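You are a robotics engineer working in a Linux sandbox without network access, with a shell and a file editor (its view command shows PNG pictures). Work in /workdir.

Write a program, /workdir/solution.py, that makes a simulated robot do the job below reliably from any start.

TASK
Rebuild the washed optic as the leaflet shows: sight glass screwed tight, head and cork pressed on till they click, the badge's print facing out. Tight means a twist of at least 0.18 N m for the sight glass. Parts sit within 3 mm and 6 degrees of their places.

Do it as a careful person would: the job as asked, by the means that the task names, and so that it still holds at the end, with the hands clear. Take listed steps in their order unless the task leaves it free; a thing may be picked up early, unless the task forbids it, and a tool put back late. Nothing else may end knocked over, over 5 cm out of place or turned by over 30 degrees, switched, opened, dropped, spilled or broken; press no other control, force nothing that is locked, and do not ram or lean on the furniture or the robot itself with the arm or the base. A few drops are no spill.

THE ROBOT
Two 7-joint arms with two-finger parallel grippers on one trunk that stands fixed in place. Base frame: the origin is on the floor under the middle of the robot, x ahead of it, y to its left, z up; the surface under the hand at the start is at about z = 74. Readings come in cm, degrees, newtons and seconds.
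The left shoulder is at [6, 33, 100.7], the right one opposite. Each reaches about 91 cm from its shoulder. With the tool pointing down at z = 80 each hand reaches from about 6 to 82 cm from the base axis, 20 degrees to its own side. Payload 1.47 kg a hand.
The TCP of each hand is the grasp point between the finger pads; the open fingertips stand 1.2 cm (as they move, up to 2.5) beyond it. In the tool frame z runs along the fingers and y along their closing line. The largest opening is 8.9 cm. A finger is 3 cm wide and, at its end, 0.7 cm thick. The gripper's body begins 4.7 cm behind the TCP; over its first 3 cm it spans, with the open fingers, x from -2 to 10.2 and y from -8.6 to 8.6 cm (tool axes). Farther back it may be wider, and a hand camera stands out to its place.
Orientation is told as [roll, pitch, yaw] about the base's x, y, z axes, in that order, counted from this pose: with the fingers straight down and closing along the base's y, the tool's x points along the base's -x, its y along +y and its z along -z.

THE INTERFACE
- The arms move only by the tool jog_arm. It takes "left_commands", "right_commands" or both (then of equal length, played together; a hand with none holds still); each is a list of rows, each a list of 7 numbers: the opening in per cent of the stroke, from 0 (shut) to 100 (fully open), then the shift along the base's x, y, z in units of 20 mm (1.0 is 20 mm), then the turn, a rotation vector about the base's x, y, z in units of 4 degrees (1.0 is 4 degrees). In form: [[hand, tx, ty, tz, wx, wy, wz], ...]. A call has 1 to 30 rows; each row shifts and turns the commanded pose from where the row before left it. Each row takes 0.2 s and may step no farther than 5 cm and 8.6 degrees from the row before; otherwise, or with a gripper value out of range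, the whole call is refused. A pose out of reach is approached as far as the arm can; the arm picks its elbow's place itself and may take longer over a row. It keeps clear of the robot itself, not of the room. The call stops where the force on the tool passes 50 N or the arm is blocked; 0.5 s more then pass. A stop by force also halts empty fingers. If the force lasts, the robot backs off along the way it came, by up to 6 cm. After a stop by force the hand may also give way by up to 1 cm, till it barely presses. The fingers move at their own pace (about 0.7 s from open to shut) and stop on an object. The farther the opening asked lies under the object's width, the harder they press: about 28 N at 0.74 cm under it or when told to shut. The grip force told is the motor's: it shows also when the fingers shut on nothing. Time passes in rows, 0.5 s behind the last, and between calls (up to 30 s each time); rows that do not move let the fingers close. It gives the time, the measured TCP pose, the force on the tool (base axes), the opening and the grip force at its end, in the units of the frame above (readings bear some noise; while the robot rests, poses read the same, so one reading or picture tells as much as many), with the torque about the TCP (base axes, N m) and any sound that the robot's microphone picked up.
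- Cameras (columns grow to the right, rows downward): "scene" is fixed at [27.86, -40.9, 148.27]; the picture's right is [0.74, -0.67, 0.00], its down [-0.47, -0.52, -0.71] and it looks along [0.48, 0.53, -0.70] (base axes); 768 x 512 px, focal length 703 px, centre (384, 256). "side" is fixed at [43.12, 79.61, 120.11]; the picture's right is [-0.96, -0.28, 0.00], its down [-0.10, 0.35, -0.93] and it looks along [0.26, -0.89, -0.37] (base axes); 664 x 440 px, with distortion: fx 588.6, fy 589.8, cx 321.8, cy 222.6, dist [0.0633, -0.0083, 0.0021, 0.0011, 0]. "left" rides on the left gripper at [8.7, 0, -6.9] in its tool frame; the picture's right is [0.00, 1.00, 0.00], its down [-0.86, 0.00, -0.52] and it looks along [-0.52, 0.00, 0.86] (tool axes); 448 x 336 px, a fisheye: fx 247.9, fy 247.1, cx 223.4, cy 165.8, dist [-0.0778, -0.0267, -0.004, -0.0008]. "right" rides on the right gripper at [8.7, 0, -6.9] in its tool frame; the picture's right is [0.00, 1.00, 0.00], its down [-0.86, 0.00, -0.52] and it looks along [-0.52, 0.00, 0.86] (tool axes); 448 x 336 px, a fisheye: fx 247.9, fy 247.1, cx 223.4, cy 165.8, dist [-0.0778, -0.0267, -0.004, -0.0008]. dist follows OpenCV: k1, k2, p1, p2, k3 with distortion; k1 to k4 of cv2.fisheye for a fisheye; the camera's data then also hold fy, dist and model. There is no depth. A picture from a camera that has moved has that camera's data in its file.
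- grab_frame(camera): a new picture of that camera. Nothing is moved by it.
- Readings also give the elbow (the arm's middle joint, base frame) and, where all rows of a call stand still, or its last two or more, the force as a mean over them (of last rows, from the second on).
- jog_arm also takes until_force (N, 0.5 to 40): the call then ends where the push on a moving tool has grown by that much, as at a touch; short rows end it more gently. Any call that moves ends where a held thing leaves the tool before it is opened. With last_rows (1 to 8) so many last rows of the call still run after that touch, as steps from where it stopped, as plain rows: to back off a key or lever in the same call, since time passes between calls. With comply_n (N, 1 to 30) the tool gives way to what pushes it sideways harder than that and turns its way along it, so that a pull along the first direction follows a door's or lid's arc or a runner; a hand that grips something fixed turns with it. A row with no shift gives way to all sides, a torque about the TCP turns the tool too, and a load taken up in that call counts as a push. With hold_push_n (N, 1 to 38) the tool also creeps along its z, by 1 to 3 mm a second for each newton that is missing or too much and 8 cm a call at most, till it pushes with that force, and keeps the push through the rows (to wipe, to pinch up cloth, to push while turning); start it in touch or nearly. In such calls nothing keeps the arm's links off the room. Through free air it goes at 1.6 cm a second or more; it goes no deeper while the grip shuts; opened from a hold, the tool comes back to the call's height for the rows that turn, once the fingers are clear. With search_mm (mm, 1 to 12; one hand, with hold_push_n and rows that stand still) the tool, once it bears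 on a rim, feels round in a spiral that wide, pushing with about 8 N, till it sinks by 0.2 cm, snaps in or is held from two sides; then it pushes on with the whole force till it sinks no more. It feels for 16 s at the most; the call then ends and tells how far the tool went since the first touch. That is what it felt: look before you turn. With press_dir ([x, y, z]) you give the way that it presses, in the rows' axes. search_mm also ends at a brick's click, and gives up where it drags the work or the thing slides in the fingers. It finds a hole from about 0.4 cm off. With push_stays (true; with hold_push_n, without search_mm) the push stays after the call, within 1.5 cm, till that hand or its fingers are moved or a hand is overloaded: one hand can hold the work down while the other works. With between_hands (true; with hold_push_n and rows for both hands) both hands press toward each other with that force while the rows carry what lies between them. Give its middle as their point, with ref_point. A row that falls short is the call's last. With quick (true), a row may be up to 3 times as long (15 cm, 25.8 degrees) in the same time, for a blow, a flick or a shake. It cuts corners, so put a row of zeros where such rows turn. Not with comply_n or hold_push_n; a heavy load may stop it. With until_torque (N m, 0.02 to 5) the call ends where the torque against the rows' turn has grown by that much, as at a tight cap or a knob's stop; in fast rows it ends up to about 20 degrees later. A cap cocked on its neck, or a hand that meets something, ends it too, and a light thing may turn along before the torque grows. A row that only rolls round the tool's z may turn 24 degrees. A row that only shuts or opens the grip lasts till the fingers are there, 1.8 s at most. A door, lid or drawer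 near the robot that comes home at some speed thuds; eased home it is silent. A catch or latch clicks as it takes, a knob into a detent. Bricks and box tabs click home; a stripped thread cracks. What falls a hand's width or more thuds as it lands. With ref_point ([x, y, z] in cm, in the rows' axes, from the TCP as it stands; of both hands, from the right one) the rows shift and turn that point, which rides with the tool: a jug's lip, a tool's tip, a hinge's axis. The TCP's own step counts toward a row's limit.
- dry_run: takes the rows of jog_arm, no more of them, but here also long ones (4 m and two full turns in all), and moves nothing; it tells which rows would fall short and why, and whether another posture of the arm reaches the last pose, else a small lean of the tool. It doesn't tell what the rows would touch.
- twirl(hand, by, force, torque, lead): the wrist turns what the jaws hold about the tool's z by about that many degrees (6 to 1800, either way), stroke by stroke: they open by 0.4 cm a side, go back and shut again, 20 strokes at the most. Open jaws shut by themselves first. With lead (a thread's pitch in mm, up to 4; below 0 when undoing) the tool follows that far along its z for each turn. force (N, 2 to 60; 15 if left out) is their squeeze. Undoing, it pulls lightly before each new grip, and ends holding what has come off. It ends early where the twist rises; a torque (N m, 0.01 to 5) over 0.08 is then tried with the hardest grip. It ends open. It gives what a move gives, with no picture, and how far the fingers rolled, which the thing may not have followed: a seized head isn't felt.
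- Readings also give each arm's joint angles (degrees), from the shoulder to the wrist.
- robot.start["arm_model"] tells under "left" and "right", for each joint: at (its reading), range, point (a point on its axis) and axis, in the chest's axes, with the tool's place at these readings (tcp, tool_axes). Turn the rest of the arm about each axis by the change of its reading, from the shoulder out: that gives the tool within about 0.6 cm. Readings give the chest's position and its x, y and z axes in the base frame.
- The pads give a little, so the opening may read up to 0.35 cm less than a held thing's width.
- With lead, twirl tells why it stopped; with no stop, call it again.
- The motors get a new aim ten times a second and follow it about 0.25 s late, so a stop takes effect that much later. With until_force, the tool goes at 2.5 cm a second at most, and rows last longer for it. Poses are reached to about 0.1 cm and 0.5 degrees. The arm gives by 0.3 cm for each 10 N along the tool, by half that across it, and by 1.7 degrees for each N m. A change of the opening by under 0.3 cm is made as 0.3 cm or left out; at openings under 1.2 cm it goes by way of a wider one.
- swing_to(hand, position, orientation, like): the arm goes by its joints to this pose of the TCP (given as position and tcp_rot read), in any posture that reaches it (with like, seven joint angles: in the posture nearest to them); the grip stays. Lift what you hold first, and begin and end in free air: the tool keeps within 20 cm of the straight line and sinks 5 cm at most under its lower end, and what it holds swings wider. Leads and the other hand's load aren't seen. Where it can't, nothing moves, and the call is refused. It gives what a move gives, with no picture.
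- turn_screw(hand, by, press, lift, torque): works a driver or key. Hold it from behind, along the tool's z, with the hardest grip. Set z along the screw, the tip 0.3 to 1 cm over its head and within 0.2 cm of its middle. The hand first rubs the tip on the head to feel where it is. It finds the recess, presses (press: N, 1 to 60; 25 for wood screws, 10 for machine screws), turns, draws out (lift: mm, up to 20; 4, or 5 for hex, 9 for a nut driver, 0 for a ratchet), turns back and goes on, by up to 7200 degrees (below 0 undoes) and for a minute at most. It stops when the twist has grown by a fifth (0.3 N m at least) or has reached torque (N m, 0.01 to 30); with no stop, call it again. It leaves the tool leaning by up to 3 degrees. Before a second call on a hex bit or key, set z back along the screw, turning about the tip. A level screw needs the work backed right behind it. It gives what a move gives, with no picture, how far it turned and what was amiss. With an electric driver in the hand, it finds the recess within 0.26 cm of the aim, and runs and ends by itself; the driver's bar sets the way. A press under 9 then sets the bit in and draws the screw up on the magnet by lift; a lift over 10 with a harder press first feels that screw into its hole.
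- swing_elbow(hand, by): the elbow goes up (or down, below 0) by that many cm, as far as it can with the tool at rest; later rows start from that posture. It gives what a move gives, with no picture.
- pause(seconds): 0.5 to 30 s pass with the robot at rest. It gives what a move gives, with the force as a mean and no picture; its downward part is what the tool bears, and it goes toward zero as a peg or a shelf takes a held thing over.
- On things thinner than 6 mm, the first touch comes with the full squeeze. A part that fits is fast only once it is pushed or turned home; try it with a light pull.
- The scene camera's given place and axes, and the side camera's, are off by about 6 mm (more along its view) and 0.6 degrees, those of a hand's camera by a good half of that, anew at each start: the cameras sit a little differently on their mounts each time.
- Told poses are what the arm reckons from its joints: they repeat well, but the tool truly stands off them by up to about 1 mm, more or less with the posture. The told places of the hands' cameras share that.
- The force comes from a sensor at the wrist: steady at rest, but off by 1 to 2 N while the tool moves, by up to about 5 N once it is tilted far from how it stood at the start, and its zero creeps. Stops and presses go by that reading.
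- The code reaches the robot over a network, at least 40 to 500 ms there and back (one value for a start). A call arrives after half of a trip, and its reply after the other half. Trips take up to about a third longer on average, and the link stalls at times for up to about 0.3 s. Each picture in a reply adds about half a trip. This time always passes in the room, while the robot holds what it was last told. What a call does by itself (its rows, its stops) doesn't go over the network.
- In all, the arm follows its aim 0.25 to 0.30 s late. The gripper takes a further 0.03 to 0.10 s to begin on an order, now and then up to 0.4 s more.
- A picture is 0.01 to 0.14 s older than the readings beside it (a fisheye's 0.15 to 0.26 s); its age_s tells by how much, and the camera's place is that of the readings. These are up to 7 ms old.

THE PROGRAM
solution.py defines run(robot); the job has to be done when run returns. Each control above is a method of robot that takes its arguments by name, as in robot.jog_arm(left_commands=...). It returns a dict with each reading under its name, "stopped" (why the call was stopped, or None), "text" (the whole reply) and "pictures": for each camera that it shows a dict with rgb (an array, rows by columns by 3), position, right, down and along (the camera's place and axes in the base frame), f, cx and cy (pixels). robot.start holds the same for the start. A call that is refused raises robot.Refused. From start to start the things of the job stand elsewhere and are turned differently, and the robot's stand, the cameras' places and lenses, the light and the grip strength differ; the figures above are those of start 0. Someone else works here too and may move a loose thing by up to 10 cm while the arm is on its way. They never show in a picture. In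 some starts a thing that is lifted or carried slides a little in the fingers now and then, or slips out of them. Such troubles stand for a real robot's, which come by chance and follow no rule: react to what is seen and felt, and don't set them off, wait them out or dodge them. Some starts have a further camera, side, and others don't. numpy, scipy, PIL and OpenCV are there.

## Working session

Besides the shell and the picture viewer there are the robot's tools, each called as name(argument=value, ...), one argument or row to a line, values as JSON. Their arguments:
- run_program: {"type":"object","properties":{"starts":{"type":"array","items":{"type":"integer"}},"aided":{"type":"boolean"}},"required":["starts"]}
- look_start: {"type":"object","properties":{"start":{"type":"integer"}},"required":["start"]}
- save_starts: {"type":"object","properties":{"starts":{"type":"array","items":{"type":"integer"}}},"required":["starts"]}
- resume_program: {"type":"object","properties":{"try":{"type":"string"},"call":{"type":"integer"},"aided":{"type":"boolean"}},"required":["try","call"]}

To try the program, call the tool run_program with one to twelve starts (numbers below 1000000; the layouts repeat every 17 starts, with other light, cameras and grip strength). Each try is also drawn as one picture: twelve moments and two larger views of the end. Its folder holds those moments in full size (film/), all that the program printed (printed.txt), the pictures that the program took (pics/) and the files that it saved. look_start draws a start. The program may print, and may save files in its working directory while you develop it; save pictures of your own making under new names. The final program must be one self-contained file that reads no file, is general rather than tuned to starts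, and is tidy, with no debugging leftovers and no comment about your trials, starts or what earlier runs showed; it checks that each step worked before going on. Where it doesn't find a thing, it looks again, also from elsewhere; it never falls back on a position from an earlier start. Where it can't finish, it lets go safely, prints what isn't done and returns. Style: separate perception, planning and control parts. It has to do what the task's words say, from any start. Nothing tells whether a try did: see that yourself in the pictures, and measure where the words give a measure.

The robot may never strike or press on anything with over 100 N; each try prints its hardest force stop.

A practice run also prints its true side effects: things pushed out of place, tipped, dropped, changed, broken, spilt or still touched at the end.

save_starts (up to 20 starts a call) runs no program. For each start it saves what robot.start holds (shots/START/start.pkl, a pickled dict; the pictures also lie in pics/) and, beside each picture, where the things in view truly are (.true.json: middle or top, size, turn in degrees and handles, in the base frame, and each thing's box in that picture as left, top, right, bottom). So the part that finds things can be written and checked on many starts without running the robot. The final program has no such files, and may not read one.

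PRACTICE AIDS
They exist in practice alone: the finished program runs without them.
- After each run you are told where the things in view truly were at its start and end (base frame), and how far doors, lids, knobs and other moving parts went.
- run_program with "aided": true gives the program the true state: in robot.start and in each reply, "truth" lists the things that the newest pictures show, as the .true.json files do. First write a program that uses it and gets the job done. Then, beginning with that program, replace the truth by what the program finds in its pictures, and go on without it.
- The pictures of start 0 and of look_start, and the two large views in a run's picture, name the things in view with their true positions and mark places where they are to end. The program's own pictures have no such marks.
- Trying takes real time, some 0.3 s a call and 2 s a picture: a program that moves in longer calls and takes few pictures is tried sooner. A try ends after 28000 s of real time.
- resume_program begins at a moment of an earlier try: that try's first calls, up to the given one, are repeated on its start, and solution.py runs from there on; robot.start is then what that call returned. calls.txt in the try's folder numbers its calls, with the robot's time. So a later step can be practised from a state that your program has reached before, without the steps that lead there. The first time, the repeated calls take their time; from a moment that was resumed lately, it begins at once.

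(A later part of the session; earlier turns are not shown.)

run_program(
  starts=[2,5,11],
  aided=true,
)

```text
start 2: the program ran to its end; ended at 257 s after 152 calls; force stops 0; side effects: none; picture: runs/049_start2/film.png
truly, at the start (base frame, cm): sealing ring middle [59.3, 20.7, 77.2], turned 83.0 degrees; valve spindle middle [64.5, 15.0, 78.3], turned 90.0 degrees; coil spring middle [58.7, 15.0, 77.7], turned 90.0 degrees; measure badge middle [64.5, 20.6, 76.2], turned -90.0 degrees; sight glass middle [47.0, -1.8, 76.1], turned -75.0 degrees; optic head middle [59.3, -10.9, 76.2], turned -157.0 degrees; cork sleeve middle [58.6, -5.2, 75.2], turned 92.0 degrees; tasting glass middle [53.0, -25.5, 77.5], turned 90.0 degrees; tasting glass middle [61.8, -25.5, 77.5], turned 90.0 degrees; tasting glass middle [70.6, -25.5, 77.5], turned 90.0 degrees; red miniature middle [70.5, -34.0, 79.3], turned -90.0 degrees; thumb nut middle [57.0, 50.0, 91.2], turned -90.0 degrees
truly, at the end (base frame, cm): sealing ring middle [56.5, 3.0, 81.8], turned -74.0 degrees; valve spindle middle [60.5, 16.1, 77.0], turned 60.0 degrees; coil spring middle [58.7, 15.0, 77.7], turned 90.0 degrees; measure badge middle [64.5, 20.6, 76.2], turned -90.0 degrees; sight glass middle [47.0, -1.8, 76.1], turned -75.0 degrees; optic head middle [59.3, -10.9, 76.2], turned -157.0 degrees; cork sleeve middle [58.6, -5.2, 75.2], turned 92.0 degrees; thumb nut middle [57.0, 50.0, 91.2], turned -90.0 degrees; thumb nut middle [57.0, 60.0, 91.2], turned -90.0 degrees; top cover middle [57.0, 55.0, 90.5], turned -90.0 degrees; steel barrel middle [57.0, 55.0, 83.7], turned -90.0 degrees; piston middle [57.0, 55.0, 87.6], turned -90.0 degrees; valve cage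 middle [57.0, 55.0, 78.7], turned -90.0 degrees; flight board middle [56.0, -50.0, 75.1], turned -90.0 degrees
256s taps {} ['DROP valve spindle 97', 'Once more: the valve spindle is not in the fingers.', 'Stopped: [91.6 40.8 90. ] is out of reach. Not fitted: valve spindle, spring, sight glass, head, cork, badge.']

start 5: the program ran to its end; ended at 706 s after 373 calls; force stops 0; side effects: none; picture: runs/049_start5/film.png
truly, at the start (base frame, cm): sealing ring middle [60.7, 21.1, 77.0], turned 96.0 degrees; valve spindle middle [64.5, 15.0, 78.3], turned 90.0 degrees; coil spring middle [58.7, 15.0, 77.7], turned 90.0 degrees; measure badge middle [64.5, 20.6, 76.2], turned -90.0 degrees; sight glass middle [45.6, 3.5, 76.1], turned 42.0 degrees; optic head middle [47.4, -7.4, 76.2], turned -39.0 degrees; cork sleeve middle [55.9, -10.8, 75.2], turned 59.0 degrees; tasting glass middle [53.0, -25.5, 77.5], turned 90.0 degrees; tasting glass middle [61.8, -25.5, 77.5], turned 90.0 degrees; thumb nut middle [57.0, 50.0, 91.2], turned -90.0 degrees; tasting glass middle [70.6, -25.5, 77.5], turned 90.0 degrees; top cover middle [57.0, 55.0, 90.5], turned -90.0 degrees; red miniature middle [70.5, -34.0, 79.3], turned -90.0 degrees; steel barrel middle [57.0, 55.0, 83.7], turned -90.0 degrees; piston middle [57.0, 55.0, 87.6], turned -90.0 degrees; thumb nut middle [57.0, 60.0, 91.2], turned -90.0 degrees
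truly, at the end (base frame, cm): sealing ring middle [56.5, 2.9, 81.8], turned 85.0 degrees; valve spindle middle [56.2, 9.3, 74.8], turned 83.0 degrees; coil spring middle [58.6, 15.1, 77.7], turned 90.0 degrees; measure badge middle [64.5, 20.6, 76.2], turned -90.0 degrees; sight glass middle [45.6, 3.5, 76.1], turned 42.0 degrees; optic head middle [47.4, -7.4, 76.2], turned -39.0 degrees; cork sleeve middle [55.9, -10.8, 75.2], turned 59.0 degrees; thumb nut middle [57.0, 50.0, 91.2], turned -90.0 degrees; thumb nut middle [57.0, 60.0, 91.2], turned -90.0 degrees; top cover middle [57.0, 55.0, 90.5], turned -90.0 degrees; steel barrel middle [57.0, 55.0, 83.7], turned -90.0 degrees; piston middle [57.0, 55.0, 87.6], turned -90.0 degrees; valve cage middle [57.0, 55.0, 78.7], turned -90.0 degrees; flight board middle [56.0, -50.0, 75.1], turned -90.0 degrees
706s taps {} ['DROP valve spindle 106', 'Once more: the valve spindle is not in the fingers.', 'Once more: the valve spindle is not between the fingers.', 'Once more: the valve spindle is not between the fingers.', 'Once more: the valve spindle is not between the fingers.', 'Once more: the valve spindle is not where it was.', 'Once more: something is in the way to the valve spindle.', 'Once more: something is in the way to the valve spindle.', 'Once more: something is in the way to the valve spindle.', 'Once more: something is in the way to the valve spindle.', 'Once more: something is in the way to the valve spindle.', 'Stopped: the valve spindle could not be fitted. Not fitted: valve spindle, spring, sight glass, head, cork, badge.']

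start 11: the program ran to its end; ended at 482 s after 240 calls; force stops 0; side effects: none; picture: runs/049_start11/film.png
truly, at the start (base frame, cm): sealing ring middle [58.7, 20.8, 77.2], turned 90.0 degrees; valve spindle middle [64.5, 15.0, 78.3], turned 90.0 degrees; coil spring middle [58.7, 15.0, 77.7], turned 90.0 degrees; measure badge middle [64.5, 20.6, 76.2], turned -90.0 degrees; sight glass middle [73.6, 0.9, 76.1], turned -109.0 degrees; optic head middle [74.3, 19.9, 76.2], turned -13.0 degrees; cork sleeve middle [53.2, -10.8, 75.2], turned -93.0 degrees; thumb nut middle [57.0, 50.0, 91.2], turned -90.0 degrees; top cover middle [57.0, 55.0, 90.5], turned -90.0 degrees; tasting glass middle [53.0, -25.5, 77.5], turned 90.0 degrees; steel barrel middle [57.0, 55.0, 83.7], turned -90.0 degrees; piston middle [57.0, 55.0, 87.6], turned -90.0 degrees; thumb nut middle [57.0, 60.0, 91.2], turned -90.0 degrees; tasting glass middle [61.8, -25.5, 77.5], turned 90.0 degrees
truly, at the end (base frame, cm): sealing ring middle [56.5, 3.0, 81.8], turned 85.0 degrees; valve spindle middle [55.6, 16.6, 76.7], turned 172.0 degrees; coil spring middle [58.7, 15.0, 77.7], turned 90.0 degrees; measure badge middle [64.5, 20.6, 76.2], turned -90.0 degrees; sight glass middle [73.6, 0.9, 76.1], turned -109.0 degrees; optic head middle [74.3, 19.9, 76.2], turned -13.0 degrees; cork sleeve middle [53.2, -10.8, 75.2], turned -93.0 degrees; thumb nut middle [57.0, 50.0, 91.2], turned -90.0 degrees; thumb nut middle [57.0, 60.0, 91.2], turned -90.0 degrees; top cover middle [57.0, 55.0, 90.5], turned -90.0 degrees; steel barrel middle [57.0, 55.0, 83.7], turned -90.0 degrees; piston middle [57.0, 55.0, 87.6], turned -90.0 degrees; flight board middle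 [56.0, -50.0, 75.1], turned -90.0 degrees
481s taps {} ['DROP valve spindle 131', 'Once more: the valve spindle is not in the fingers.', 'Once more: the valve spindle is not where it was.', 'Stopped: the valve spindle is not to be seen. Not fitted: valve spindle, spring, sight glass, head, cork, badge.']
```

```bash
cd /workdir && ls && wc -l src/* src_bak5/* && cat mk.sh && cat lg.sh && cat x_fall.py && cat src/a_head.py src/b_solids.py src/b_shapes.py
```

```text
__pycache__
dev.py
ed.py
ex.py
ex_full.py
exlib.py
fal.py
fit1.py
geo.py
lg.sh
mk.sh
p1.py
p2.py
p3.py
p4.py
pics
runs
shots
show.py
solution.py
spy.py
src
src_bak3
src_bak4
src_bak5
start0
t1.py
t10.py
t11.py
t12.py
t13.py
t14.py
t15.py
t2.py
t3.py
t4.py
t5.py
t6.py
t7.py
t8.py
t9.py
tail.py
tools.py
v
x_drop.py
x_fall.py
x_hor.py
x_press.py
x_ring.py
    55 src/a_head.py
   143 src/b_shapes.py
   151 src/b_solids.py
   261 src/c_view.py
   240 src/c_world.py
   282 src/d_plan.py
   135 src/e_control.py
   474 src/f_job.py
    54 src_bak5/a_head.py
   108 src_bak5/b_shapes.py
   143 src_bak5/b_solids.py
   238 src_bak5/c_view.py
   196 src_bak5/c_world.py
   252 src_bak5/d_plan.py
   135 src_bak5/e_control.py
   432 src_bak5/f_job.py
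  3299 total
#!/bin/bash
# mk.sh dev [extra line] | final
cd /workdir
S="src/a_head.py src/b_solids.py src/b_shapes.py src/c_view.py src/c_world.py src/d_plan.py src/e_control.py src/f_job.py"
if [ "$1" = final ]; then cat $S > solution.py; else cat $S spy.py tail.py > solution.py; echo "$2" >> solution.py; fi
python -m py_compile solution.py && wc -l solution.py
#!/bin/bash
# lg.sh run start... : compact log
r=$1; shift
for s in "$@"; do echo "== $s"; grep -v "STEP\|seated True\|inhand lift\|twirl False" runs/${r}_start$s/log.txt | sed 's/tilt \([0-9]*\) 0.0/t\1/; s/  */ /g; s/the twist at the wrist rose to the //; s/Once more: //' | cut -c1-200 | awk '{$1="";print}' | tr '\n' '|' ; echo; done
_take=Job.take;D.todo=list(DROPS)
def take(self,arm,part):
    _take(self,arm,part)
    if part not in D.todo:return
    D.todo.remove(part);rng=np.random.default_rng(int(abs(arm.position[0])*1000+abs(arm.position[1])*77)+SEED)
    p0=arm.pose;up=arm.reach.within_reach(p0.raised(rng.uniform(1,3)));arm.move(up)
    lean={SPINDLE:12,SPRING:30,GLASS:40,CORK:40,BADGE:15,HEAD:50}[part]
    for k in range(20):
        q=replace(up,tilt=up.tilt+leaning(rng.uniform(0,360),lean))
        if arm.reach.allows(q) and q.lean<50 and room_for(q,arm.opening,columns(self.scene.obstacles(but=part),q.position,70))>1:arm.move(q);break
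    arm.grip(arm.width+.6);D.rob.pause(seconds=2);arm.move(up);_up(D.rob.grab_frame(camera='scene'));_snap(arm,'x');t=D.T[NM[part]]
    note('DROP',t['centre'],t['tilt']);D.flags.append(f"DROP {part.name} {t['tilt']}");self.check_hold()
Job.take=take
"""Rebuild the spirit optic on its stand as the leaflet shows.

The file has four parts: the shapes of the things, perception (pictures to
places), planning (places to poses) and control (poses to moves), and then the
job, which takes the leaflet's steps in their order and checks each of them.
Lengths are in cm, angles in degrees and forces in newtons, in the base frame.
"""
from copy import copy
from dataclasses import dataclass, field, replace
from itertools import combinations, product

import cv2
import numpy as np
from scipy import ndimage
from scipy.spatial import cKDTree
from scipy.spatial.transform import Rotation

UP = np.array([0.0, 0.0, 1.0])


class Trouble(Exception):
    """The job cannot be carried on."""


class Mishap(Trouble):
    """A step went amiss and may be begun again."""


def heading(degrees):
    """The level unit vector that points this way."""
    return np.array([np.cos(np.radians(degrees)), np.sin(np.radians(degrees)), 0.0])


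def bearing(vector):
    return np.degrees(np.arctan2(vector[1], vector[0]))


def turned(rotation_vector):
    return Rotation.from_rotvec(rotation_vector, degrees=True).as_matrix()


def at_height(point, z):
    return np.array([point[0], point[1], z])


def level_distance(a, b):
    return float(np.hypot(a[0] - b[0], a[1] - b[1]))


def tilt_of(axis):
    """The level rotation vector that takes the vertical to this upward axis."""
    across = np.cross(UP, axis)
    size = np.linalg.norm(across)
    return across / max(size, 1e-9) * np.degrees(np.arctan2(size, axis[2]))


# --------------------------------------------------------------------------
# Shapes
# --------------------------------------------------------------------------

@dataclass(frozen=True)
class Cone:
    """An upright cylinder or cut cone, with a bore if one is given."""
    radii: tuple
    heights: tuple
    side: str
    top: str
    bore: float = 0.0
    at: tuple = (0.0, 0.0)
    inside: str = "hole"

    @property
    def bounds(self):
        reach = max(self.radii)
        return (np.array([self.at[0] - reach, self.at[1] - reach, self.heights[0]]),
                np.array([self.at[0] + reach, self.at[1] + reach, self.heights[1]]))

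    def shifted(self, x, y, z):
        return replace(self, at=(self.at[0] + x, self.at[1] + y), heights=tuple(np.add(self.heights, z)))

    def hits(self, origin, rays):
        """For each face: how far the rays go to it, which of them meet it, and its paint."""
        x, y, z = origin - [*self.at, 0.0]
        u, v, w = rays.T
        low, high = self.heights
        slope = (self.radii[1] - self.radii[0]) / (high - low)
        walls = [(self.radii[0] + slope * (z - low), slope, -1.0, self.side)]
        if self.bore:
            walls.append((self.bore, 0.0, 1.0, self.inside))
        for radius, slope, sign, paint in walls:
            a = u * u + v * v - (slope * w) ** 2
            b = x * u + y * v - radius * slope * w
            far = (sign * np.sqrt(b * b - a * (x * x + y * y - radius * radius)) - b) / a
            yield far, (z + far * w > low) & (z + far * w < high), paint
        for radius, height in zip(self.radii, self.heights):
            far = (height - z) / w
            out = np.hypot(x + far * u, y + far * v)
            yield far, (out < radius) & (out >= self.bore), self.top


@dataclass(frozen=True)
class Box:
    x: tuple
    y: tuple
    heights: tuple
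    side: str
    top: str

    @property
    def bounds(self):
        return np.sort([self.x, self.y, self.heights]).T

    def shifted(self, x, y, z):
        return replace(self, x=tuple(np.add(self.x, x)), y=tuple(np.add(self.y, y)),
                       heights=tuple(np.add(self.heights, z)))

    def hits(self, origin, rays):
        first, second = ((corner - origin)[:, None] / rays.T for corner in self.bounds)
        enter = np.minimum(first, second)
        far = enter.max(axis=0)
        met = far < np.maximum(first, second).min(axis=0)
        yield far, met & (enter[2] < far), self.side
        yield far, met & (enter[2] == far), self.top


def rod(radius, low, high, side, top=None, **more):
    return Cone((radius, radius), (low, high), side, top or side, **more)


@dataclass(frozen=True)
class Body:
    """A shape (a tuple of solids) at a place."""
    shape: tuple
    position: np.ndarray
    matrix: np.ndarray = field(default_factory=lambda: np.eye(3))

    @property
    def axis(self):
        return self.matrix[:, 2]

    @property
    def yaw(self):
        return bearing(self.matrix[:, 0])

    @property
    def lean(self):
        return np.linalg.norm(tilt_of(self.axis))

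    @property
    def lies(self):
        return self.lean > 45.0

    @property
    def middle(self):
        return self.corners().mean(axis=0)

    def to_base(self, points):
        return self.position + np.asarray(points) @ self.matrix.T

    def to_own(self, points):
        return (np.asarray(points) - self.position) @ self.matrix

    def moved(self, shift=(0.0, 0.0, 0.0), turn=(0.0, 0.0, 0.0)):
        return Body(self.shape, self.position + shift, turned(turn) @ self.matrix)

    def corners(self):
        return self.to_base([corner for solid in self.shape
                             for corner in product(*zip(*solid.bounds))])

    def skin(self, cell=0.5):
        """Points on the top of each solid, about one cell apart."""
        points = []
        for solid in self.shape:
            low, high = solid.bounds
            spans = (np.linspace(a, b, int((b - a) / cell) + 2) for a, b in zip(low[:2], high[:2]))
            top = np.array(list(product(*spans, [high[2]])))
            if isinstance(solid, Cone):
                top = top[np.linalg.norm(top[:, :2] - solid.at, axis=1) < max(solid.radii) + 0.15]
            points.extend(top)
        return self.to_base(points)

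    def distance(self, points):
        """How far the nearest of these points is from the boxes around the solids; below 0 inside."""
        points = self.to_own(points)
        nearest = np.inf
        for low, high in (solid.bounds for solid in self.shape):
            out = np.maximum(low - points, points - high)
            gaps = np.linalg.norm(out.clip(min=0.0), axis=1) + out.max(axis=1).clip(max=0.0)
            nearest = gaps.min(initial=nearest)
        return nearest

    def cast(self, origin, rays):
        """How far each ray goes to this body (inf for a miss) and the paint that it meets."""
        origin, rays = self.to_own(origin), rays @ self.matrix
        depth, paints = np.full(len(rays), np.inf), np.zeros(len(rays), int)
        for solid in self.shape:
            low, high = solid.bounds
            middle = (low + high) / 2 - origin
            limit = middle @ middle - np.sum((high - low) ** 2) / 4
            near = np.flatnonzero(rays @ middle > (np.sqrt(limit) if limit > 0 else -np.inf))
            with np.errstate(invalid="ignore", divide="ignore"):
                for far, met, paint in solid.hits(origin, rays[near]):
                    met &= (far > 0) & (far < depth[near])
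                    depth[near[met]], paints[near[met]] = far[met], PAINT_NUMBER[paint]
        return depth, paints



# Colours as shares of the red, green and blue of the bare bar top.
PAINTS = {
    "bar": (1.0, 1.0, 1.0), "hole": (0.05, 0.05, 0.05), "finger": (0.2, 0.2, 0.22),
    "board": (1.0, 0.93, 0.85), "board side": (0.54, 0.42, 0.26), "shaded board": (0.8, 0.74, 0.68),
    "green": (0.35, 0.47, 0.59), "green side": (0.16, 0.2, 0.17),
    "grey": (0.33, 0.38, 0.51), "grey side": (0.24, 0.22, 0.18),
    "steel": (0.95, 1.12, 1.5), "steel side": (0.55, 0.55, 0.55), "coil": (0.62, 0.7, 0.88),
    "white": (1.03, 1.25, 1.68), "white side": (0.72, 0.74, 0.84),
    "red": (0.85, 0.39, 0.43), "red side": (0.42, 0.15, 0.09),
    "cork": (1.19, 1.12, 1.0), "cork side": (0.75, 0.62, 0.43), "bore": (0.36, 0.27, 0.13),
    "veiled": (0.52, 0.52, 0.6), "pane": (0.82, 0.85, 0.92), "dimmed": (0.74, 0.74, 0.78),
    "shaded grey": (0.24, 0.26, 0.32), "print": (0.6, 0.57, 0.33), "lit print": (1.38, 1.44, 0.91),
    "ink": (0.85, 0.86, 0.55), "tube": (0.92, 0.96, 1.06), "stem": (0.74, 0.84, 0.98),
}
PAINT_NUMBER = {name: number for number, name in enumerate(PAINTS)}
COLOURS = np.array(list(PAINTS.values()), np.float32)

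# The stand, about the axis of its cup, with the badge's slot towards -x.
RIM, FLOOR, SLOT_X, SLOT_TOP, SLOT_FLOOR = 8.5, 7.5, -4.62, 7.2, 6.0
STAND = (
    Box((-4.0, 6.5), (-5.0, 5.0), (0.0, 0.65), "green side", "green"),
    *(rod(0.33, 0.65, 0.8, "steel", at=at) for at in product((-3.05, 5.5), (-4.02, 4.02))),
    Box((4.3, 5.4), (-1.0, 1.0), (0.65, 7.0), "green side", "green"),
    Box((2.2, 4.3), (-1.0, 1.0), (6.0, 7.0), "green side", "green"),
    rod(2.4, 6.0, FLOOR, "grey side", "grey", bore=0.43),
    rod(0.6, 6.0, 6.2, "hole"),
    rod(2.4, FLOOR, RIM, "grey side", "grey", bore=1.91),
    Box((-4.05, -2.2), (-0.56, 0.56), (5.6, 6.1), "grey side", "grey"),
    Box((-5.2, -4.05), (-2.25, 2.25), (5.6, SLOT_TOP), "grey side", "grey"),
    Box((SLOT_X - 0.21, SLOT_X + 0.21), (-1.9, 1.9), (SLOT_TOP, SLOT_TOP + 0.01), "hole", "hole"),
)

# The tray, about the post that the ring lies on.
TRAY_TOP, POST_TOP, POST_RADIUS = 2.2, 3.0, 1.53
TRAY = (
    Box((-2.82, 8.36), (-8.33, 2.83), (0.0, TRAY_TOP), "board side", "board"),
    rod(POST_RADIUS, TRAY_TOP, POST_TOP, "board side", "board"),
    *(rod(0.3, TRAY_TOP, TRAY_TOP + 0.15, "steel", at=at) for at in ((-2.2, 2.1), (7.65, -7.7))),
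)

# The parts, each about the middle of its foot. The badge's print faces -x.
RING_SHAPE = (rod(1.8, 0.0, 0.5, "red side", "red", bore=1.35, inside="red side"),)
SPINDLE_SHAPE = (rod(0.3, 0.0, 7.6, "steel side", "steel"), rod(0.8, 3.2, 3.7, "white side", "white"))
SPRING_SHAPE = (rod(0.6, 0.0, 3.0, "coil"),)
GLASS_SHAPE = (rod(1.58, 0.0, 0.01, "dimmed"),
               rod(1.78, 0.0, 0.55, "grey side", bore=1.58, inside="grey side"),
               rod(2.0, 0.55, 1.27, "grey side", "veiled", bore=1.58, inside="grey side"),
               rod(1.8, 4.19, 4.2, "pane", bore=1.52, inside="pane"))
HEAD_SHAPE = (rod(2.17, 0.0, 1.1, "grey side"), Cone((2.17, 1.65), (1.1, 1.5), "shaded grey", "grey"),
              Cone((1.65, 0.57), (1.5, 1.85), "grey", "grey"), rod(0.57, 1.85, 4.37, "steel side", "steel"))
CORK_SHAPE = (Cone((1.1, 0.94), (0.0, 2.4), "cork side", "cork", bore=0.6, inside="bore"),)
BADGE_SHAPE = (Box((-0.15, -0.14), (-1.8, 1.8), (0.0, 3.4), "print", "grey side"),
               Box((-0.14, 0.15), (-1.8, 1.8), (0.0, 3.4), "grey side", "grey side"))

TASTER_RADIUS, TASTER_HEIGHT = 2.45, 7.0


@dataclass(frozen=True)
class Fallen:
    """A part that lies on its side, with its own -x uppermost."""
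    shape: tuple        # as the light then paints it
    rests: tuple        # the ways it can lie: the lean of its axis and the height of its foot
    depth: float        # how far past its axis the fingertips go
    hold: float         # how far from its foot the middle of the fingers takes it
    like: float         # the least likeness in close pictures
    turns: tuple = (0.0, 180.0)  # that leave it looking much the same

    def body(self, under, way, rest):
        """As it lies with its middle above this point and its top pointing this way."""
        lean, height = rest
        body = Body(self.shape, under + height * UP, turned(way * UP) @ turned([0.0, lean, 0.0]))
        return body.moved(at_height(under - body.middle, 0.0))


FALLEN_SPINDLE = Fallen((rod(0.3, 0.0, 7.6, "stem"), rod(0.8, 3.2, 3.7, "white", "white side")),
                        rests=((97.3, 1.27), (81.0, 0.3)), depth=0.3, hold=6.3, like=0.42)
FALLEN_SPRING = Fallen(SPRING_SHAPE, rests=((90.0, 0.6),), depth=0.5, hold=2.6, like=0.3, turns=(0.0,))
FALLEN_GLASS = Fallen((rod(1.78, 0.0, 0.55, "grey side", bore=1.58, inside="grey side"),
                       rod(2.0, 0.55, 1.27, "shaded grey", "grey side", bore=1.58, inside="grey side"),
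                       rod(1.8, 1.27, 4.2, "tube", bore=1.5, inside="tube")),
                      rests=((95.0, 2.1),), depth=1.2, hold=3.4, like=0.55, turns=(0.0,))
FALLEN_CORK = Fallen((replace(CORK_SHAPE[0], top="cork side"),
                      Cone((0.95, 0.79), (0.05, 2.35), "cork", "cork side", bore=0.78, at=(-0.25, 0.0))),
                     rests=((93.8, 1.1),), depth=0.7, hold=2.3, like=0.62)
FALLEN_BADGE = Fallen((Box((-0.15, 0.15), (-1.8, 1.8), (0.0, 3.4), "ink", "ink"),
                       Box((-0.16, -0.15), (-1.5, 1.5), (0.3, 3.1), "lit print", "ink"),
                       Box((-0.17, -0.16), (-1.3, 1.3), (1.9, 2.6), "ink", "ink")),
                      rests=((90.0, 0.15),), depth=0.25, hold=3.1, like=0.6, turns=(0.0, 90.0, 180.0, 270.0))


@dataclass(frozen=True)
class Part:
    name: str
    shape: tuple
    seat: tuple         # of its foot on the stand
    mouth: float        # how high on the stand its foot first meets what it goes into
    hold: float         # how high above its foot the TCP takes it
    gap: float          # the opening that clears it
    squeeze: float      # the opening asked to hold it
    width: float        # the opening read while it is held
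    loose_like: float   # the least likeness in a close picture where it is loose
    seated_like: float  # and where it is seated
    nest: tuple = None  # of its foot on the tray, if it is kept there
    fallen: Fallen = None  # if it can fall over


RING = Part("sealing ring", RING_SHAPE, seat=(0.0, 0.0, FLOOR + 0.05), mouth=RIM, nest=(0.0, 0.0, POST_TOP),
            hold=2.5, gap=4.6, squeeze=1.6, width=1.9, loose_like=0.62, seated_like=0.6)
SPINDLE = Part("valve spindle", SPINDLE_SHAPE, seat=(0.0, 0.0, 4.3), mouth=FLOOR, nest=(5.8, -5.8, 0.5),
               hold=8.1, gap=2.5, squeeze=0.0, width=0.6, loose_like=0.5, seated_like=0.45, fallen=FALLEN_SPINDLE)
SPRING = Part("spring", SPRING_SHAPE, seat=(0.0, 0.0, 8.0), mouth=11.9, nest=(0.0, -5.8, TRAY_TOP),
              hold=4.0, gap=2.5, squeeze=0.6, width=1.2, loose_like=0.3, seated_like=0.23, fallen=FALLEN_SPRING)
GLASS = Part("sight glass", GLASS_SHAPE, seat=(0.0, 0.0, 8.0), mouth=RIM,
             hold=4.6, gap=5.5, squeeze=2.8, width=3.55, loose_like=0.38, seated_like=0.15, fallen=FALLEN_GLASS)
HEAD = Part("head", HEAD_SHAPE, seat=(0.0, 0.0, 11.5), mouth=12.2,
            hold=4.7, gap=3.0, squeeze=0.0, width=1.15, loose_like=0.42, seated_like=0.33)
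CORK = Part("cork", CORK_SHAPE, seat=(0.0, 0.0, 13.2), mouth=15.9,
            hold=3.4, gap=3.6, squeeze=1.0, width=2.0, loose_like=0.6, seated_like=0.2, fallen=FALLEN_CORK)
BADGE = Part("badge", BADGE_SHAPE, seat=(SLOT_X, 0.0, SLOT_FLOOR), mouth=SLOT_TOP, nest=(5.8, -0.2, 0.5),
             hold=4.5, gap=5.0, squeeze=2.8, width=3.6, loose_like=0.55, seated_like=0.4, fallen=FALLEN_BADGE)
PARTS = (RING, SPINDLE, SPRING, GLASS, HEAD, CORK, BADGE)
FULL_TRAY = TRAY + tuple(solid.shifted(*part.nest) for part in (SPINDLE, SPRING, BADGE) for solid in part.shape)

STROKE = 8.9
CAMERA = Box((2.0, 10.4), (-2.5, 2.5), (-12.0, -4.7), "finger", "finger")


def fingertip(width):
    """How far the fingertips stand beyond the TCP at this opening."""
    return float(np.interp(width, (0.0, 2.0, 4.0, 6.0, 7.5, STROKE), (2.46, 2.52, 2.42, 2.12, 1.75, 1.23)))


def gripper(width):
    """The fingers, their links and the gripper's body, in the tool frame."""
    tip, half = fingertip(width), width / 2
    fingers = ((1.5, 0.0, 0.7, 0.0, 2.3), (1.6, 0.1, 1.6, 2.3, 4.2), (1.8, 0.1, 3.7, 4.2, 7.2))
    return (*(Box((-wide, wide), (sign * (half + inner), sign * (half + outer)),
                  (tip - back, tip - front), "finger", "finger")
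              for wide, inner, outer, front, back in fingers for sign in (-1, 1)),
            Box((-2.0, 2.0), (-max(6.0, half + 4.2), max(6.0, half + 4.2)), (-7.7, -4.7), "finger", "finger"),
            Box((-4.0, 4.0), (-6.0, 6.0), (-22.0, -7.7), "finger", "finger"))
```

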